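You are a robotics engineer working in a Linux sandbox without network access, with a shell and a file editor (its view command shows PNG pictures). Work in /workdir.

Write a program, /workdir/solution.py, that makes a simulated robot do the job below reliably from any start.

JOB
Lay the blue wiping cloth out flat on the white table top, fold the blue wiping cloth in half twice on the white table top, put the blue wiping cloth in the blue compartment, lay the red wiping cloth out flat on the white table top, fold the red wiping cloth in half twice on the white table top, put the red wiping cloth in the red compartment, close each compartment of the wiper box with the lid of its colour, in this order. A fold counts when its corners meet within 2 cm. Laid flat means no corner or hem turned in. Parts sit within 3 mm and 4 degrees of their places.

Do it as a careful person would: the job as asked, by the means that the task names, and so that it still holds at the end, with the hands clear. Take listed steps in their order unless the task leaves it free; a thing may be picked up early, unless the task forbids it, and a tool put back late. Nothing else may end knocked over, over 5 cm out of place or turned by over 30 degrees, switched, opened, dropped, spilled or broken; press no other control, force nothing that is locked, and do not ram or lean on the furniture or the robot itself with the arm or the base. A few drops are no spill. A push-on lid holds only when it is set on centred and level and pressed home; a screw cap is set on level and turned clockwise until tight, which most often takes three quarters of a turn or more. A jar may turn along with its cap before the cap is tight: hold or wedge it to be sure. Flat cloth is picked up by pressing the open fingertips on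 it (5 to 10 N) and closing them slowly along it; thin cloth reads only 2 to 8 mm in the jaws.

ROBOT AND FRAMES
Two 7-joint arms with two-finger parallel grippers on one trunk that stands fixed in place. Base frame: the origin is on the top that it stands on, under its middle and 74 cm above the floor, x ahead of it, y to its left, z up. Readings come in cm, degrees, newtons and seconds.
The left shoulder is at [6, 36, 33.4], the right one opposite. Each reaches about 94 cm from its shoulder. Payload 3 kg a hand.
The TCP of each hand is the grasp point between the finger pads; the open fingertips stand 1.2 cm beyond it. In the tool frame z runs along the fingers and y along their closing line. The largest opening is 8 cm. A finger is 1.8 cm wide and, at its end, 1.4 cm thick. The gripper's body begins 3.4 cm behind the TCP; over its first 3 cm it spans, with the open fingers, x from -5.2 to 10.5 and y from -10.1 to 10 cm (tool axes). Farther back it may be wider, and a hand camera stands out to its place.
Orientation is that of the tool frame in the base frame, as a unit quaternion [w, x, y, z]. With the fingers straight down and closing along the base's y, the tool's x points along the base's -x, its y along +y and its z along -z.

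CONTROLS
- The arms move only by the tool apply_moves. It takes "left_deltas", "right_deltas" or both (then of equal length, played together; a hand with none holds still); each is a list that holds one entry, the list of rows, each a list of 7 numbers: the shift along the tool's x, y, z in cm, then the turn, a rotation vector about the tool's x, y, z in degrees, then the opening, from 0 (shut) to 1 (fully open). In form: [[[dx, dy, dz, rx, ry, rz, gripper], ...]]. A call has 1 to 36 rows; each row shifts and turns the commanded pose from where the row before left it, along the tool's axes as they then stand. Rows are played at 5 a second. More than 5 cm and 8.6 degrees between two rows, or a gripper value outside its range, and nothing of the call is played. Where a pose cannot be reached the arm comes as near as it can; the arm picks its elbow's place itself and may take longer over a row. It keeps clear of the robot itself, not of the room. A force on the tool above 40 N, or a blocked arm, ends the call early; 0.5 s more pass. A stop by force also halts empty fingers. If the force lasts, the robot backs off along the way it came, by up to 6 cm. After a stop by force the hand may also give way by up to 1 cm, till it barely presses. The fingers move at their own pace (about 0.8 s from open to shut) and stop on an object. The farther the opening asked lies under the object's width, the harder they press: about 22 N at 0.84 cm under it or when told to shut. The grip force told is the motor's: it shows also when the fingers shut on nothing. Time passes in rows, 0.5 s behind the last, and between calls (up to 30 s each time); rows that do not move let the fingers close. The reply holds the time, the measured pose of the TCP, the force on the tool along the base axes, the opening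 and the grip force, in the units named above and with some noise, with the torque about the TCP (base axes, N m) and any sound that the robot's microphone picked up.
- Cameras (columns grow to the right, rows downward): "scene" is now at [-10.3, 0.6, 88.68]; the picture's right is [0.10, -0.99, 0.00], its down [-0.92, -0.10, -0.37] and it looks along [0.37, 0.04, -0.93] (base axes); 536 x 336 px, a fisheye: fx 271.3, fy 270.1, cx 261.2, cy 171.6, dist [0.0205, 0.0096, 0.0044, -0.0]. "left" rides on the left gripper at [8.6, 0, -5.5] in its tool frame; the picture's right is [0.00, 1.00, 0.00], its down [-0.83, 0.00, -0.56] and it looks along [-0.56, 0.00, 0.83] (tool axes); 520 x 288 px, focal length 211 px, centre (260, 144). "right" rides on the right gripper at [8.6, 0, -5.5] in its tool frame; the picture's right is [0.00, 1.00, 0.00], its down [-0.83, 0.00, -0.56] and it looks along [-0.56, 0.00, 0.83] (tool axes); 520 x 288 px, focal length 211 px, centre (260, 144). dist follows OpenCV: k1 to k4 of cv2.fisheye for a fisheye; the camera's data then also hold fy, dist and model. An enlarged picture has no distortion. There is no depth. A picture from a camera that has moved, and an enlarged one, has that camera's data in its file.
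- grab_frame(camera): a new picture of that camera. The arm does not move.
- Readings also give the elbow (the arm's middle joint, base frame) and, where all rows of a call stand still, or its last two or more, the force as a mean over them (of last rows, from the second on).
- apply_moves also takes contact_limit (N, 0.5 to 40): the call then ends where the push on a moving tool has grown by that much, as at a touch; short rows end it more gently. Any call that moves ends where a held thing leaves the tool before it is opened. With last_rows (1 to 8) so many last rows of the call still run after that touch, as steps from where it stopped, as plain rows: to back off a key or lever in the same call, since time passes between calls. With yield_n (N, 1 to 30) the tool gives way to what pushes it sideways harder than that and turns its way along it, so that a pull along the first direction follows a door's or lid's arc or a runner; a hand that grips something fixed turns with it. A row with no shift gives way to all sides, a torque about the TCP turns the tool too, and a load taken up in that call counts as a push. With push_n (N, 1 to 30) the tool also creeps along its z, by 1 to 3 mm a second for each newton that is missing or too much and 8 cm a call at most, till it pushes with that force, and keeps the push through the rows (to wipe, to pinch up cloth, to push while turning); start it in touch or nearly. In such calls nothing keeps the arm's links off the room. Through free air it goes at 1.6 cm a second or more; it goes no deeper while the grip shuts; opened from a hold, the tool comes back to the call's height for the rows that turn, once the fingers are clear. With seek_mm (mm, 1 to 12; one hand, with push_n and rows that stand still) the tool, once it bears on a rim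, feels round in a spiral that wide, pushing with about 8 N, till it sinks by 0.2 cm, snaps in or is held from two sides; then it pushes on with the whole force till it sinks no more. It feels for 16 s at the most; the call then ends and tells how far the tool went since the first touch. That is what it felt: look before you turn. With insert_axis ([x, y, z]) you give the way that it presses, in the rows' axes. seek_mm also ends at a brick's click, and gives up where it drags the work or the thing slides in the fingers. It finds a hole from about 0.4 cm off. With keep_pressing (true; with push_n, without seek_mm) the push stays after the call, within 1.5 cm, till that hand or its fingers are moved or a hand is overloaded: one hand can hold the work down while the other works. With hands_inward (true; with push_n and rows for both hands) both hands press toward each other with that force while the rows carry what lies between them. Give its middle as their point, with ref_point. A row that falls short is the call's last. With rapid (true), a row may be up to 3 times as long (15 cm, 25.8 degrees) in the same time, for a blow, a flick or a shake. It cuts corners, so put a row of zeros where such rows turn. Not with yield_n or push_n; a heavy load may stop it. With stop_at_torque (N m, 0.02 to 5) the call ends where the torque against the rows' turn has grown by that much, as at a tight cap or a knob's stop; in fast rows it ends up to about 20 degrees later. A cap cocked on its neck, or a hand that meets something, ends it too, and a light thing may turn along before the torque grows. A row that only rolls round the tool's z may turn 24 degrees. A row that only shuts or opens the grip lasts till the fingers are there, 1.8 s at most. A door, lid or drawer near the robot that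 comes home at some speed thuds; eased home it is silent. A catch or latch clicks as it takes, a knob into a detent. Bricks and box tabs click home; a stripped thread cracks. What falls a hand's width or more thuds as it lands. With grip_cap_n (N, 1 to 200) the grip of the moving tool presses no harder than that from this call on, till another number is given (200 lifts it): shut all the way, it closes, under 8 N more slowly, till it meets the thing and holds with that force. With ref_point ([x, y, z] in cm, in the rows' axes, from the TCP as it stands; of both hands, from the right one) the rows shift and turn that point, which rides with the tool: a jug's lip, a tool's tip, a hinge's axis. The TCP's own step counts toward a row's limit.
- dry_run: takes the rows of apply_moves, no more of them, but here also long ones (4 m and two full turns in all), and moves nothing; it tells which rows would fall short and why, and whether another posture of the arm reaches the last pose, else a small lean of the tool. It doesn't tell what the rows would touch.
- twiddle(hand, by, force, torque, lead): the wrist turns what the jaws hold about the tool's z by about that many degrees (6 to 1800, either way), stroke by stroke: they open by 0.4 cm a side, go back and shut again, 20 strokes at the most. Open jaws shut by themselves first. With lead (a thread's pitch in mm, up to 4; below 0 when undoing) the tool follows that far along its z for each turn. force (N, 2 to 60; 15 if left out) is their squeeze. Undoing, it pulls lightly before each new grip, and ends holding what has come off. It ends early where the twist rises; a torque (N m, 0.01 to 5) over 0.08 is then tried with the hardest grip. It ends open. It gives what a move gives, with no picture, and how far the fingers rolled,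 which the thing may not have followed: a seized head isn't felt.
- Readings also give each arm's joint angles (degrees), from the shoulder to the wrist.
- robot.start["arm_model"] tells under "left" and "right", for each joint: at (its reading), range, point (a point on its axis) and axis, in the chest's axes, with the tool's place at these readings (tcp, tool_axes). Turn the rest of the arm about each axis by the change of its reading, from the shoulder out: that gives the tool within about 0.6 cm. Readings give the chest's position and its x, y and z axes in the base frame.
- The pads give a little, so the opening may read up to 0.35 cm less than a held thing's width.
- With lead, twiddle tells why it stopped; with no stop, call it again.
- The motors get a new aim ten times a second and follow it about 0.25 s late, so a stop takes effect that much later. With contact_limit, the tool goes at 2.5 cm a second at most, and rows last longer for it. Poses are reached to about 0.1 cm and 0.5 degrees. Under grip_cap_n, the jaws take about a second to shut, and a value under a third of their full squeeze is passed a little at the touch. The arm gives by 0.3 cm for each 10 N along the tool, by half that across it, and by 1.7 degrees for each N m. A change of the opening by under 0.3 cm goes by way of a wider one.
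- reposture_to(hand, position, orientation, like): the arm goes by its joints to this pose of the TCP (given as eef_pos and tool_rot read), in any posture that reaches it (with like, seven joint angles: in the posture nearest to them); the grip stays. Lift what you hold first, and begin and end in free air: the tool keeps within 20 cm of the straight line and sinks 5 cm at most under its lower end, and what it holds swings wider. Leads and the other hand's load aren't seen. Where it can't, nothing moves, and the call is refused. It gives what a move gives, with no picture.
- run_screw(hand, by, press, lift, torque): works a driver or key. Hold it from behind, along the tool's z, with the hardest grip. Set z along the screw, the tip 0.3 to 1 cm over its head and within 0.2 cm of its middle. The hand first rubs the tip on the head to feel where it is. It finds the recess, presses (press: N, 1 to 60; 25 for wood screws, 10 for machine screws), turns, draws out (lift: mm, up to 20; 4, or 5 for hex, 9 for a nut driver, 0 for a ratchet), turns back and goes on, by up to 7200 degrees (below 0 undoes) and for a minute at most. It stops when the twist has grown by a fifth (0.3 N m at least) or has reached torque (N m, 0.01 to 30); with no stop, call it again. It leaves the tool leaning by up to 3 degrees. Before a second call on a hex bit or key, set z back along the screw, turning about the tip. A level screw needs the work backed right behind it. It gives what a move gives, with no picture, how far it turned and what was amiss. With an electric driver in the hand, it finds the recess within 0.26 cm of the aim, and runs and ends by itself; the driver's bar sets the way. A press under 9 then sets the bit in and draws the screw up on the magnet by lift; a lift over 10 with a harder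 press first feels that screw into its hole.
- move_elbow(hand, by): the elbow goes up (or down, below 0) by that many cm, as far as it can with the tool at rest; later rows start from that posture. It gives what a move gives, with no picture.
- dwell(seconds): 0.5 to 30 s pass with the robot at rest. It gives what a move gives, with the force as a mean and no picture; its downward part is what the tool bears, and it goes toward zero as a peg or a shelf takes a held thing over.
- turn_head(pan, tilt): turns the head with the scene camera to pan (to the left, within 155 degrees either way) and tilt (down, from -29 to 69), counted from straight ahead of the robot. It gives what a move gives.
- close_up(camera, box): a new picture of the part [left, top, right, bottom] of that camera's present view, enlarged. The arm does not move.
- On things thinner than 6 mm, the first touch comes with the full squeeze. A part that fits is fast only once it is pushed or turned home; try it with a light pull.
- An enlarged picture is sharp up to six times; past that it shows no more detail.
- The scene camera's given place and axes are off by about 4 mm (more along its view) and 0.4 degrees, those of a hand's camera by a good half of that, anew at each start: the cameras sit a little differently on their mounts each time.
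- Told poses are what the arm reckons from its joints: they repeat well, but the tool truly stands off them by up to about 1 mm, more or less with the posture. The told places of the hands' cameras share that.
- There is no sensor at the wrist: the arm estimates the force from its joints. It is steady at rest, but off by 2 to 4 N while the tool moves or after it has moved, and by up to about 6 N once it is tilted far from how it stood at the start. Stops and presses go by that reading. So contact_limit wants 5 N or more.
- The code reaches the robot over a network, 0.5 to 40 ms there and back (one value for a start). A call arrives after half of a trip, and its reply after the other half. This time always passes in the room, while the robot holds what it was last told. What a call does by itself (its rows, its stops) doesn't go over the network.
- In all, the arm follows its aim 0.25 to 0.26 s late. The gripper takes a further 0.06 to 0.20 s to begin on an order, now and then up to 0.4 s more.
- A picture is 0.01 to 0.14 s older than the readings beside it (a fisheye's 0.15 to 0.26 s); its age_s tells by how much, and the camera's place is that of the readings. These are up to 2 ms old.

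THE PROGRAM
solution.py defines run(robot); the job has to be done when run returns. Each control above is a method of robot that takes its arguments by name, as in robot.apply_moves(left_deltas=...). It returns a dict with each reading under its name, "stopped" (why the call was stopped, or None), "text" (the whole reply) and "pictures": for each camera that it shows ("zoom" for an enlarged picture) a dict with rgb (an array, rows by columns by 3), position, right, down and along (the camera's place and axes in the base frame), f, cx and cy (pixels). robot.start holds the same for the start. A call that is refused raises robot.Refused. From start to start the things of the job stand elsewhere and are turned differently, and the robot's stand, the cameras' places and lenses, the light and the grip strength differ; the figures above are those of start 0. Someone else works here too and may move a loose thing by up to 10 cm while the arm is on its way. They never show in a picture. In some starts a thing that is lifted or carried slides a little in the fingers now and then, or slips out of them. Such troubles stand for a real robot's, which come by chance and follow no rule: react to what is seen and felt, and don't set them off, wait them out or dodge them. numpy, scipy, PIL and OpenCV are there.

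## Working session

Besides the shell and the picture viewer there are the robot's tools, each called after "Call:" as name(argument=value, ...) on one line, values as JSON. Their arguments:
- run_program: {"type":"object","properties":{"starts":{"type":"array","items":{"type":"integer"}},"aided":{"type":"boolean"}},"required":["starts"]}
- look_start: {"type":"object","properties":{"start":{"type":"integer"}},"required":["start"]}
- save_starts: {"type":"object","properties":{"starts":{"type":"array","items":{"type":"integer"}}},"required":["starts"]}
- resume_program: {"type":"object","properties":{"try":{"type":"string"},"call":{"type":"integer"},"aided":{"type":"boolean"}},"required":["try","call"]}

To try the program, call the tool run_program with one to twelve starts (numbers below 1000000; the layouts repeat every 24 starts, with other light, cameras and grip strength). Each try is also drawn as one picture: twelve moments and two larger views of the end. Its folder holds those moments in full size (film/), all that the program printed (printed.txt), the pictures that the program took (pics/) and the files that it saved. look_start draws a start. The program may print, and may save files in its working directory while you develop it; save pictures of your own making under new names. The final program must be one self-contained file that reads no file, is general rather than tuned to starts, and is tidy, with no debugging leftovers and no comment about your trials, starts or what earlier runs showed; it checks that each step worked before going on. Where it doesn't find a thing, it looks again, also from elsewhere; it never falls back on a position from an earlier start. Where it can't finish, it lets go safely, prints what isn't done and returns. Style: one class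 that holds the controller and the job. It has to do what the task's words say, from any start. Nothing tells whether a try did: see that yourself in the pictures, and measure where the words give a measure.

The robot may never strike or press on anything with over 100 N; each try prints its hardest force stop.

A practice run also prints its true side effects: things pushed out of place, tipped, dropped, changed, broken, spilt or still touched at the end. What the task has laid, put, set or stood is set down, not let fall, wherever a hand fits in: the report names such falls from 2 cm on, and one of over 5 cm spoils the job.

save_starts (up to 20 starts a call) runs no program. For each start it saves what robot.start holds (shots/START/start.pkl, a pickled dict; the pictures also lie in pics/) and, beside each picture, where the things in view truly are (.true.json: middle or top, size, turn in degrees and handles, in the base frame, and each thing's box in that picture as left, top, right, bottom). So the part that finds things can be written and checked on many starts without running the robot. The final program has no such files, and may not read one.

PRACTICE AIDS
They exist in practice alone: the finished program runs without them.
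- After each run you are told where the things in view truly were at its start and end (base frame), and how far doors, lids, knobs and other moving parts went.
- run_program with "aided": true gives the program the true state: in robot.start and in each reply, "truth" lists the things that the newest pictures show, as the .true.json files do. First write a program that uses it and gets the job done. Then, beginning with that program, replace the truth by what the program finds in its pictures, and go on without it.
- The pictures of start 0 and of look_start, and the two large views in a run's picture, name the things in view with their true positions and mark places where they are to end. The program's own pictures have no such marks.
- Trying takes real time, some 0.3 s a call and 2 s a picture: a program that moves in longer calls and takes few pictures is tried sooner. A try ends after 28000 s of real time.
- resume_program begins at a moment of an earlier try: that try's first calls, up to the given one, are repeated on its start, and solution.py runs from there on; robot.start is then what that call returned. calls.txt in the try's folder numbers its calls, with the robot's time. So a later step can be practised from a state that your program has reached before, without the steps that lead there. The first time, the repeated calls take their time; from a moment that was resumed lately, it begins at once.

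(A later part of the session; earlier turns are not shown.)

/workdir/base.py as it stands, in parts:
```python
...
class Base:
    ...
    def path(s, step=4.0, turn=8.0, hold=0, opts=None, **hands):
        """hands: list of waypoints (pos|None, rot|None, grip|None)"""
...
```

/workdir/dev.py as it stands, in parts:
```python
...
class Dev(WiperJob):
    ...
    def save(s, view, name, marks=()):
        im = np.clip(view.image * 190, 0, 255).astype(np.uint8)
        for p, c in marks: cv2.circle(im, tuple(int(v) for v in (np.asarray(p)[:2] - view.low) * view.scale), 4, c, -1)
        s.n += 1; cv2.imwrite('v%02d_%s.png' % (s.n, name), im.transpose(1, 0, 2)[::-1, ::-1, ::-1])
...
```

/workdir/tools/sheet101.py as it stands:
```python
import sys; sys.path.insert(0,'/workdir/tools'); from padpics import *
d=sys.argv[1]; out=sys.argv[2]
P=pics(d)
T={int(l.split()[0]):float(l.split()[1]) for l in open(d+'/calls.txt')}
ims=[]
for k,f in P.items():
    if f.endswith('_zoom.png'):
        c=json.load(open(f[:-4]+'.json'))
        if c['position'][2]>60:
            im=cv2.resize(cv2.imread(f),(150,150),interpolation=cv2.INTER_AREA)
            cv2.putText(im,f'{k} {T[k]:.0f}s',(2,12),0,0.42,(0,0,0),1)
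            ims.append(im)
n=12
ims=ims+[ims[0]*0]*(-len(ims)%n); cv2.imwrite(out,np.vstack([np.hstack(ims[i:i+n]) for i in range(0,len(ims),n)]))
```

```bash
cd /workdir && cmp solution.py old/core_1112.py && echo same && ls -d runs/111_* && tail -25 runs/111_start8015/printed.txt; timeout 60 python3 tools/box101.py runs/111_* ; timeout 60 python3 tools/pad101.py runs/111_*; timeout 40 python3 tools/sheet101.py runs/111_start8015 view/a.png; cmp solution.py old/core_1112.py && echo same
```

```text
same
runs/111_start8000
runs/111_start8005
runs/111_start8010
runs/111_start8015
runs/111_start8020
Not done: flatten, fold and put away the red cloth
Not done: close the blue compartment
Not done: close the red compartment
Not done: see that the blue lid still sits
8000 159 blue extent 7.53 [ 0.5 -0.4]
8000 459 red extent 7.65 [0.3 0.3]
8005 237 blue extent 7.69 [ 0.  -0.3]
8005 355 red extent 7.38 [ 0.3 -0.8]
8010 167 blue extent 7.62 [ 0.3 -0.1]
8010 292 red extent 7.66 [ 0.5 -0.4]
8015 411 blue extent 7.67 [ 0.3 -0.3]
8020 143 blue extent 7.65 [ 0.1 -0.2]
8020 342 red extent 7.61 [-0.1 -0.5]
runs/111_start8000 [-0.02  0.08 -0.34] 61.9
   128 blue max [7.33 7.22] min [-7.22 -7.63] gap (array([-0.63,  0.1 ,  1.47]), np.float64(1.6))
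   145 blue max [7.37 7.2 ] min [-7.16 -7.62] gap (array([-0.51,  0.08,  1.56]), np.float64(1.65))
   315 red max [7.02 7.23] min [-7.29 -7.49] gap (array([-0.44, -0.29,  2.1 ]), np.float64(2.17))
   428 red max [6.8  7.32] min [-7.34 -7.28] gap (array([-0.15,  0.02,  1.43]), np.float64(1.44))
   445 red max [6.72 7.27] min [-7.28 -7.28] gap (array([0.31, 0.4 , 1.39]), np.float64(1.48))
runs/111_start8005 [ 0.21  0.22 -0.34] 62.0
   208 blue max [6.99 7.46] min [-7.27 -7.44] gap (array([0.55, 0.84, 1.04]), np.float64(1.45))
   223 blue max [7.06 7.06] min [-7.16 -7.36] gap (array([0.55, 0.67, 0.97]), np.float64(1.3))
   324 red max [7.37 7.32] min [-7.27 -7.5 ] gap (array([-0.3 , -0.06,  1.22]), np.float64(1.26))
   341 red max [7.45 7.4 ] min [-7.25 -7.42] gap (array([-0.16, -0.06,  1.19]), np.float64(1.21))
runs/111_start8010 [ 0.05 -0.1  -0.21] 62.0
   136 blue max [7.2  7.22] min [-7.12 -7.5 ] gap (array([0.23, 0.1 , 1.11]), np.float64(1.13))
   153 blue max [7.06 7.21] min [-7.2  -7.51] gap (array([0.26, 0.08, 1.09]), np.float64(1.12))
   261 red max [7.16 7.36] min [-7.18 -7.59] gap (array([ 0.1 , -0.17,  0.96]), np.float64(0.98))
   278 red max [7.05 7.2 ] min [-7.15 -7.6 ] gap (array([-0.  , -0.3 ,  0.92]), np.float64(0.97))
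runs/111_start8015 [-0.19  0.06 -0.19] 62.0
   154 blue max [6.9  7.28] min [-7.26 -7.48] gap (array([0.64, 0.11, 1.87]), np.float64(1.98))
   380 blue max [7.16 7.3 ] min [-7.27 -7.26] gap (array([-0.04, -0.15,  1.12]), np.float64(1.13))
   397 blue max [7.26 7.19] min [-7.16 -7.31] gap (array([-0.2 , -0.26,  1.12]), np.float64(1.17))
   514 red max [6.99 7.32] min [-7.45 -7.2 ] gap (array([-0.15, -0.54,  1.21]), np.float64(1.33))
   531 red max [6.94 7.24] min [-7.51 -7.11] gap (array([-0.11, -0.58,  1.2 ]), np.float64(1.33))
runs/111_start8020 [-0.08  0.18 -0.4 ] 62.0
   112 blue max [7.29 7.37] min [-7.23 -7.36] gap (array([-0.15, -0.2 ,  1.02]), np.float64(1.05))
   129 blue max [7.3  7.26] min [-7.17 -7.25] gap (array([-0.14, -0.28,  0.96]), np.float64(1.01))
   311 red max [7.09 7.42] min [-7.29 -7.83] gap (array([0.21, 0.3 , 1.19]), np.float64(1.24))
   328 red max [7.1  7.37] min [-7.28 -7.77] gap (array([0.38, 0.29, 1.19]), np.float64(1.29))
same
```

View /workdir/view/s.png

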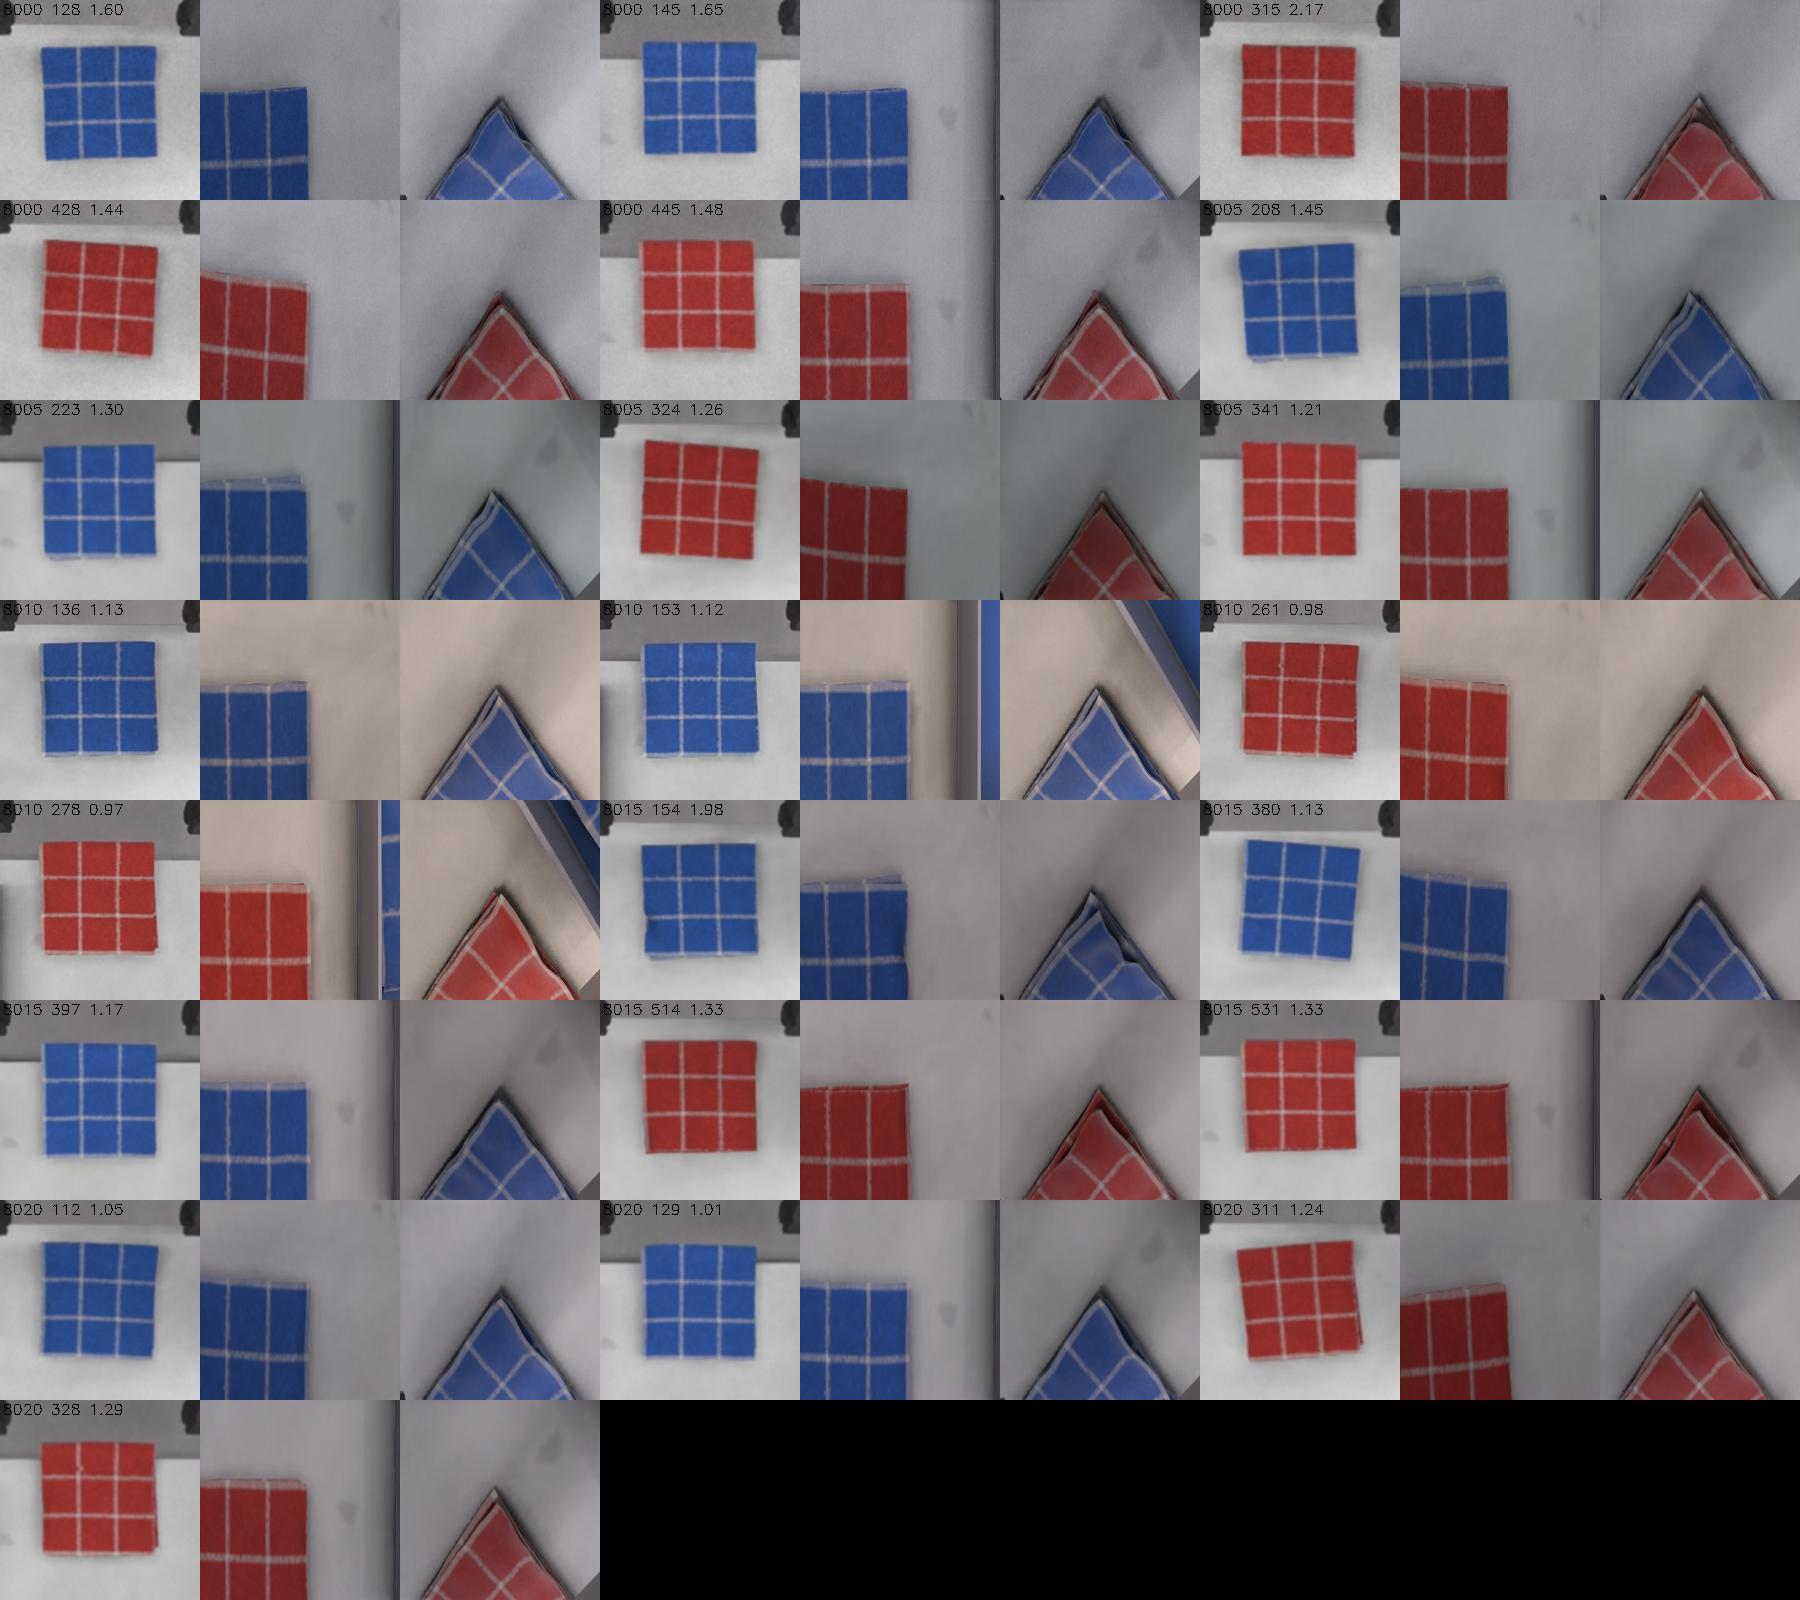

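View /workdir/view/a.png

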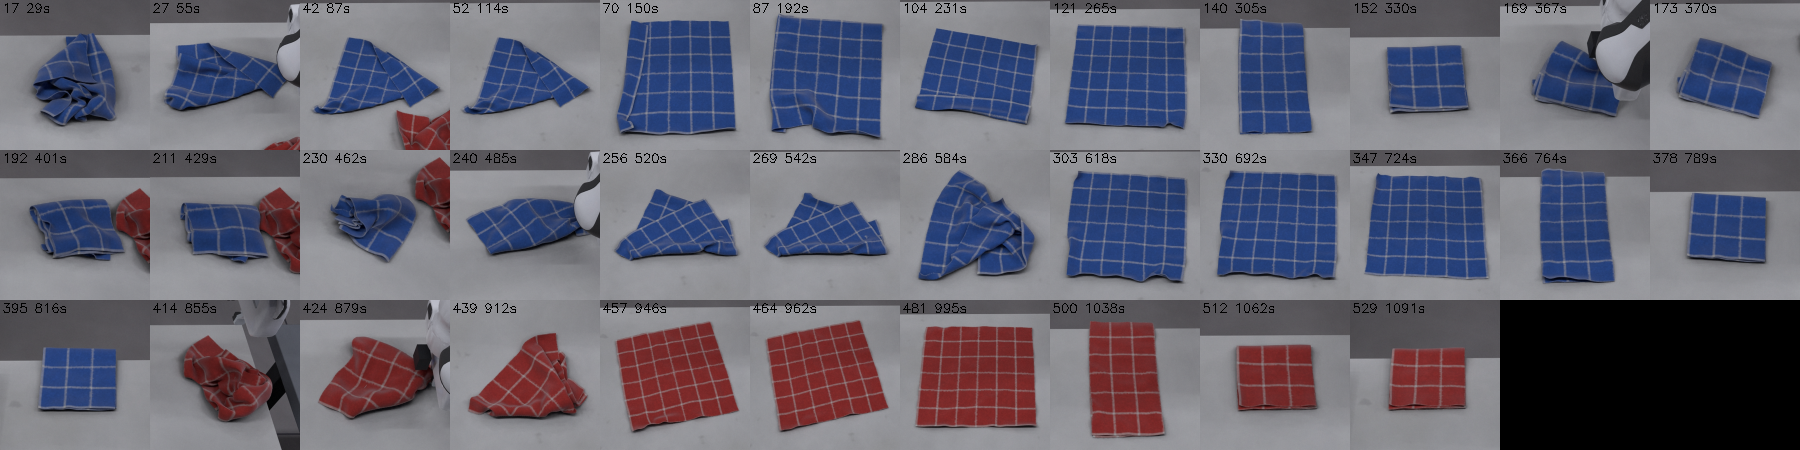

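```bash
cd /workdir; tail -45 runs/111_start8015/calls.txt | cut -c1-220; ls runs/111_start8015/pics | grep png | tail -12; grep -n "def fetch_back" -A45 solution.py
```

```text
584 1178.2 s apply_moves
585 1179.8 s apply_moves
586 1180.9 s apply_moves
587 1181.6 s apply_moves
588 1189.7 s apply_moves
589 1190.5 s apply_moves
590 1192.2 s apply_moves
591 1195.1 s apply_moves
592 1195.1 s grab_frame
593 1196.5 s turn_head
594 1196.6 s grab_frame
595 1198.3 s turn_head
596 1198.3 s grab_frame
597 1199.7 s turn_head
598 1199.7 s grab_frame
599 1202.2 s apply_moves
600 1203.7 s apply_moves
601 1204.9 s apply_moves
602 1205.6 s apply_moves
603 1208.8 s apply_moves
604 1209.5 s apply_moves
605 1211.2 s apply_moves
606 1213.7 s apply_moves
607 1213.7 s grab_frame
608 1215.2 s turn_head
609 1215.2 s grab_frame
610 1217.0 s turn_head
611 1217.0 s grab_frame
612 1218.3 s turn_head
613 1218.4 s grab_frame
614 1220.9 s apply_moves
615 1222.4 s apply_moves
616 1223.5 s apply_moves
617 1224.2 s apply_moves
618 1227.4 s apply_moves
619 1228.1 s apply_moves
620 1229.9 s apply_moves
621 1232.2 s apply_moves
622 1232.2 s grab_frame
623 1233.7 s turn_head
624 1233.7 s grab_frame
625 1235.5 s turn_head
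626 1235.5 s grab_frame
627 1236.8 s turn_head
628 1236.8 s grab_frame
631_scene.png
633_scene.png
635_scene.png
637_scene.png
646_scene.png
648_scene.png
650_scene.png
652_scene.png
661_scene.png
663_scene.png
665_scene.png
667_scene.png
899:    def fetch_back(self, colour):
900-        """Lift a cloth that has come undone out of its compartment and bring it back to the work place."""
901-        seat = self.seats[colour]
902-        lean = self.easy_lean("left", seat.middle)
903-        spot = seat.middle - 2 * self.chance.random() * LEFT
904-        grasp = pose(spot, 12, seat.angle - 40, 1.2 * lean * heading(seat.angle - 40), 6)
905-        if self.pinch({"left": grasp}, thickness=0.5 + lean / 100):
906-            self.move({"left": [pose(z=15), pose(spot + 8 * AHEAD, 40, lean=(20, 0)),
907-                                pose((self.table_end - 20, self.lane), lean=(0, 0))]}, step=2.5)
908-
909-    # ------------------------------------------------------------------ box and lids
910-
911-    def fit_square(self, view, layer, middle, angle, side, edges=(0, 90, 180, 270)):
912-        """Settle a square onto the edges where a layer falls off outward; None unless they are all there."""
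913-        turns, alongs = (grid.ravel() for grid in np.meshgrid(edges, np.linspace(-7, 7, 11), indexing="ij"))
914-        for reach in (2.5, 1.0, 0.5):
915-            outward, sideways = heading(angle + turns).T, heading(angle + turns + 90).T
916-            depths = np.arange(-reach, reach, 0.025)
917-            points = middle + (side / 2 + depths[:, None, None]) * outward + alongs[:, None] * sideways
918-            profiles = np.mean([self.sample(view, layer, points + slide * sideways)
919-                                for slide in np.arange(-0.6, 0.7, 0.1)], 0)
920-            falls = profiles[:-8] - profiles[8:]
921-            offsets = depths[falls.argmax(0) + 4]
922-            effects = np.c_[outward, -np.radians(alongs), np.full(len(turns), 0.5)]
923-            change = np.zeros(4)
924-            for tolerance in (2, 1, 0.5, 0.25, 0.12, 0.06, 0.06):
925-                weights = 1 / np.hypot(tolerance, offsets - effects @ change)
926-                change = np.linalg.lstsq(effects * weights[:, None], offsets * weights, rcond=None)[0]
927-            middle, angle, side = middle + change[:2], angle + change[2], side + change[3]
928-        seen = (np.abs(offsets - effects @ change) < 0.2) & (falls.max(0) > 0.04)
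929-        whole = seen.reshape(len(edges), -1).mean(1).min() > 0.5
930-        return SimpleNamespace(middle=middle, angle=angle, side=side) if whole else None
931-
932-    def look_down(self, xy, z=21, yaw=0):
933-        """A picture of the left hand's camera from straight above that point."""
934-        self.move({"left": self.arc("left", pose(xy + 4 * heading(yaw), z, yaw, 34 * heading(yaw), 8), 15)}, hold=2)
935-        return self.picture("left")
936-
937-    def read_seat(self, camera, guess):
938-        """The opening of a compartment, which is darker than its rim."""
939-        view = self.top_view(camera, guess.middle - 14, guess.middle + 14, 20, RIM)
940-        seat = self.fit_square(view, -view.image.min(2), guess.middle, guess.angle, OPENING)
941-        return seat if seat and abs(seat.side - OPENING) < 0.6 else None
942-
943-    def side_view(self, camera, height):
944-        """A top view of the part of the table where the box and the lids are."""
```

```bash
cd /workdir; timeout 60 python3 tools/box101.py runs/111_* >/dev/null; cp view/s.png view/boxes111.png; python3 - <<'E'
import glob,os
from PIL import Image, ImageDraw
fs=sorted(glob.glob('runs/111_start8015/pics/*.png'),key=lambda f:int(os.path.basename(f).split('_')[0]))
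fs=[f for f in fs if int(os.path.basename(f).split('_')[0])>=570]
print([os.path.basename(f) for f in fs])
fs=fs[:13]+fs[-3:]
S=Image.new('RGB',(4*480,4*300))
for i,f in enumerate(fs):
    im=Image.open(f).convert('RGB'); im.thumbnail((480,300)); ImageDraw.Draw(im).text((3,3),os.path.basename(f),fill='yellow'); S.paste(im,(i%4*480,i//4*300))
S.save('view/end8015.png')
E
cmp solution.py old/core_1112.py && echo same
```

```text
['570_left.png', '571_zoom.png', '573_left.png', '574_zoom.png', '576_left.png', '584_left.png', '586_scene.png', '588_scene.png', '590_scene.png', '592_scene.png', '601_scene.png', '603_scene.png', '605_scene.png', '607_scene.png', '616_scene.png', '618_scene.png', '620_scene.png', '622_scene.png', '631_scene.png', '633_scene.png', '635_scene.png', '637_scene.png', '646_scene.png', '648_scene.png', '650_scene.png', '652_scene.png', '661_scene.png', '663_scene.png', '665_scene.png', '667_scene.png']
same
```

View /workdir/view/end8015.png

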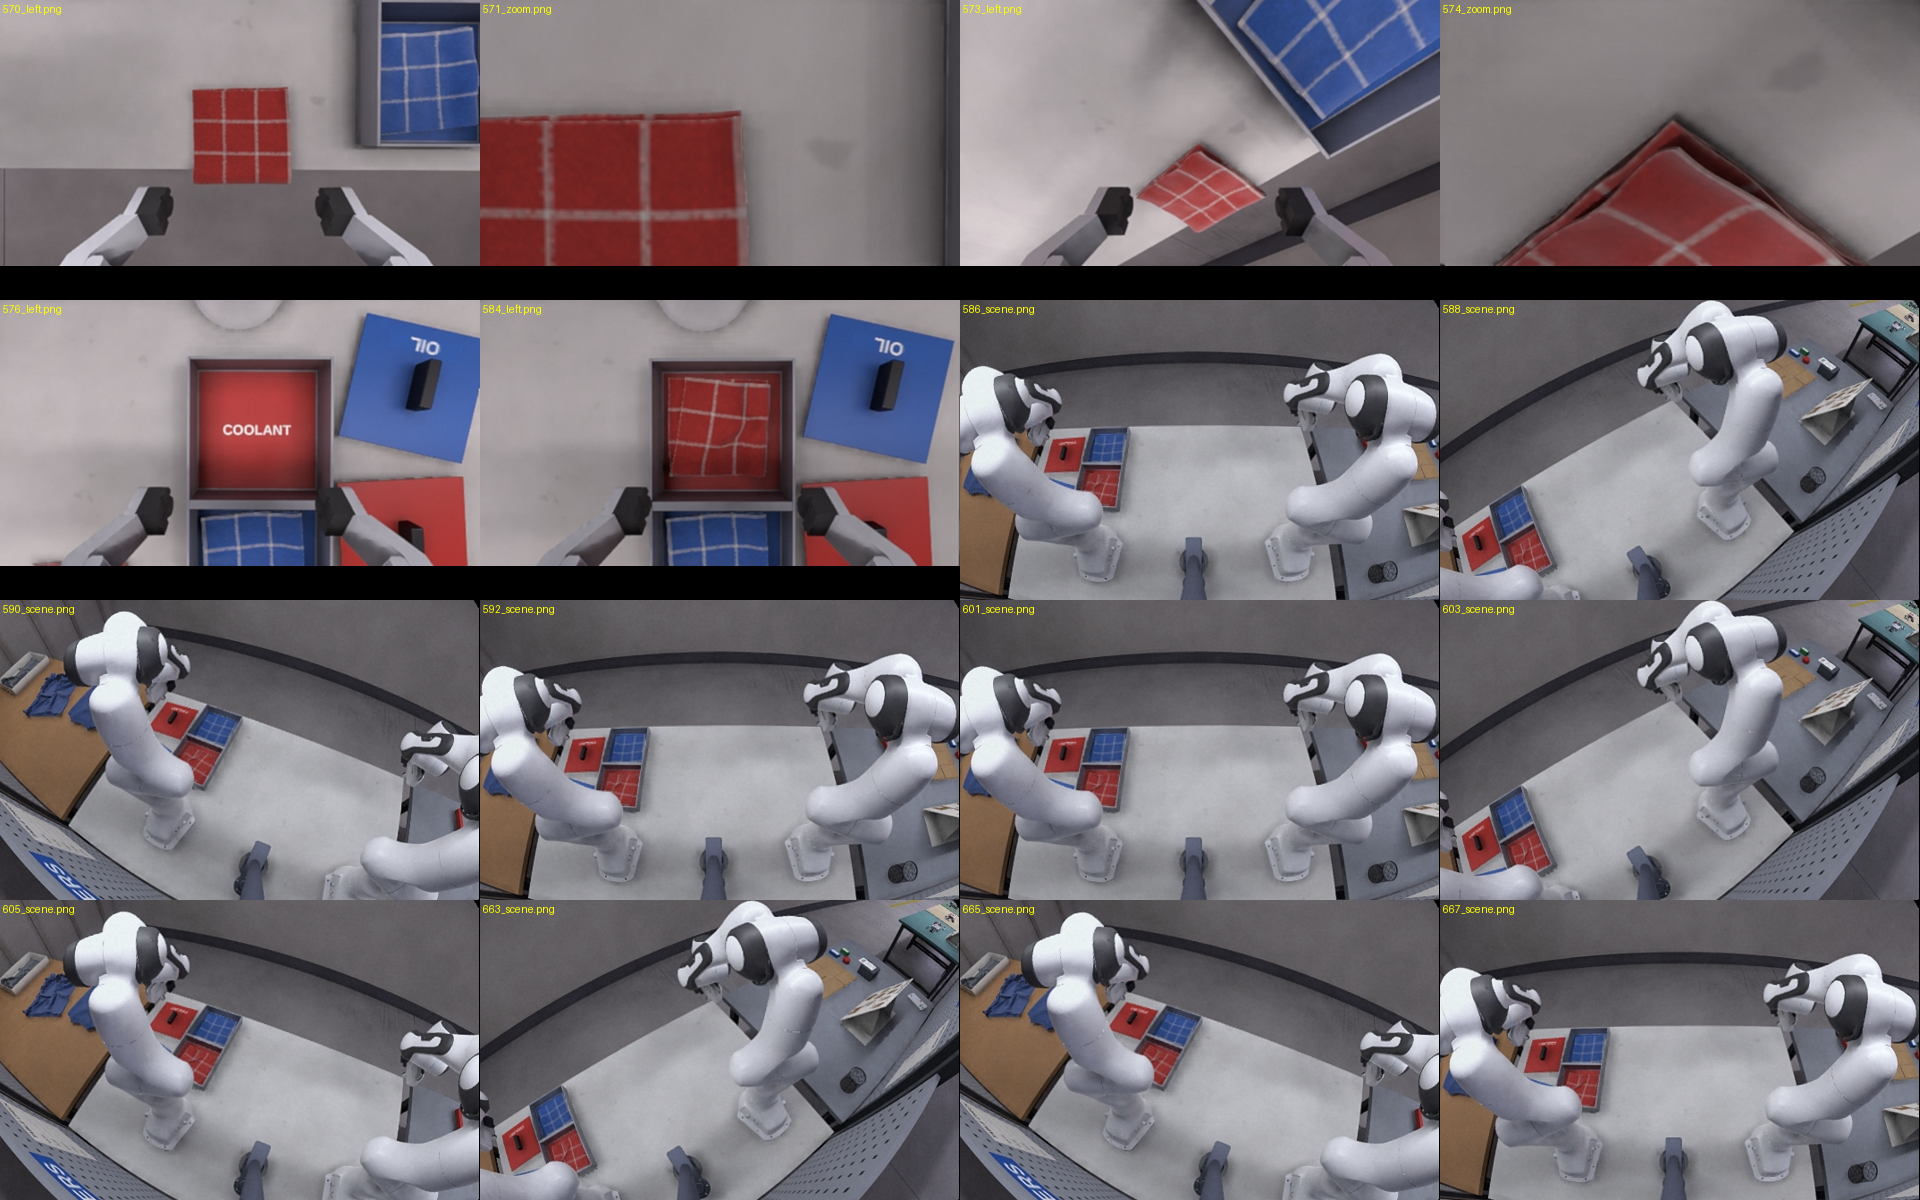

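View /workdir/view/boxes111.png

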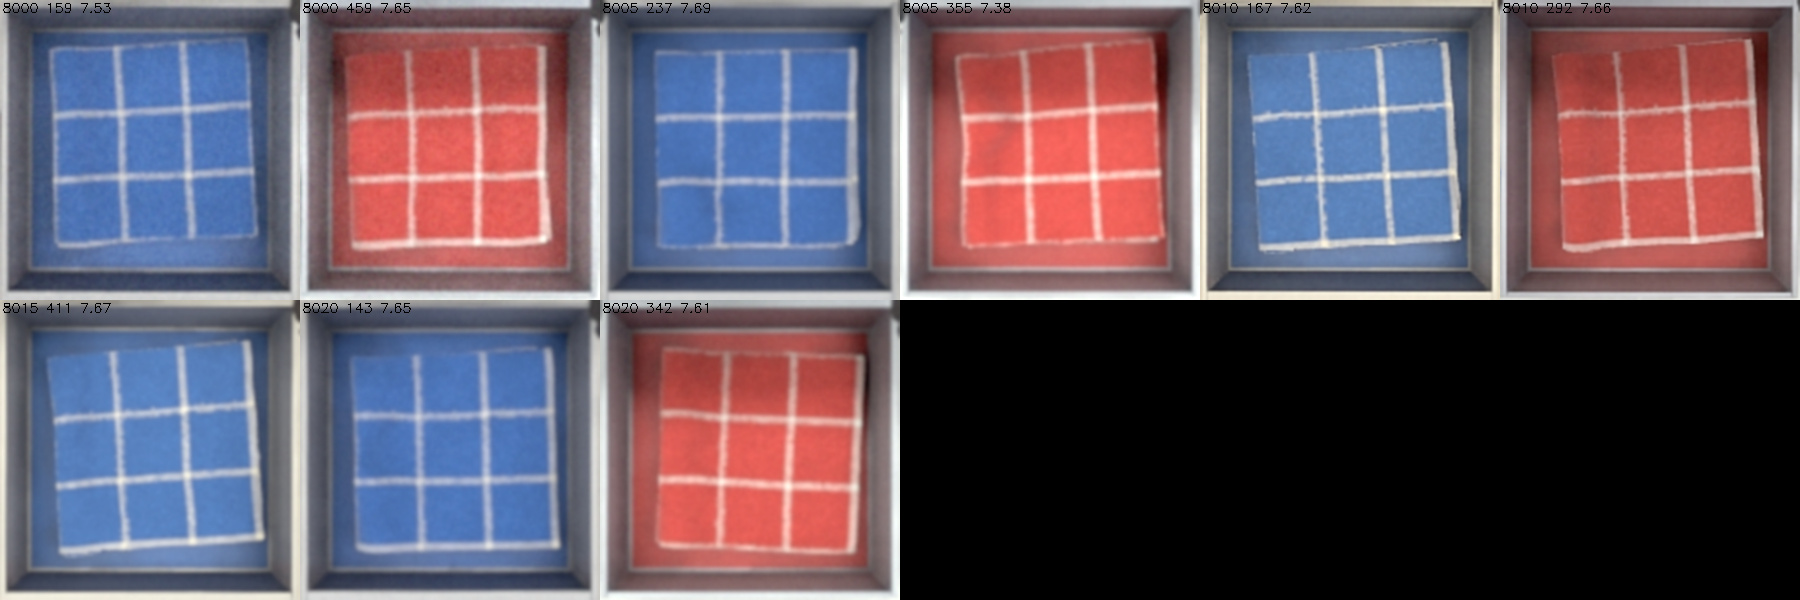

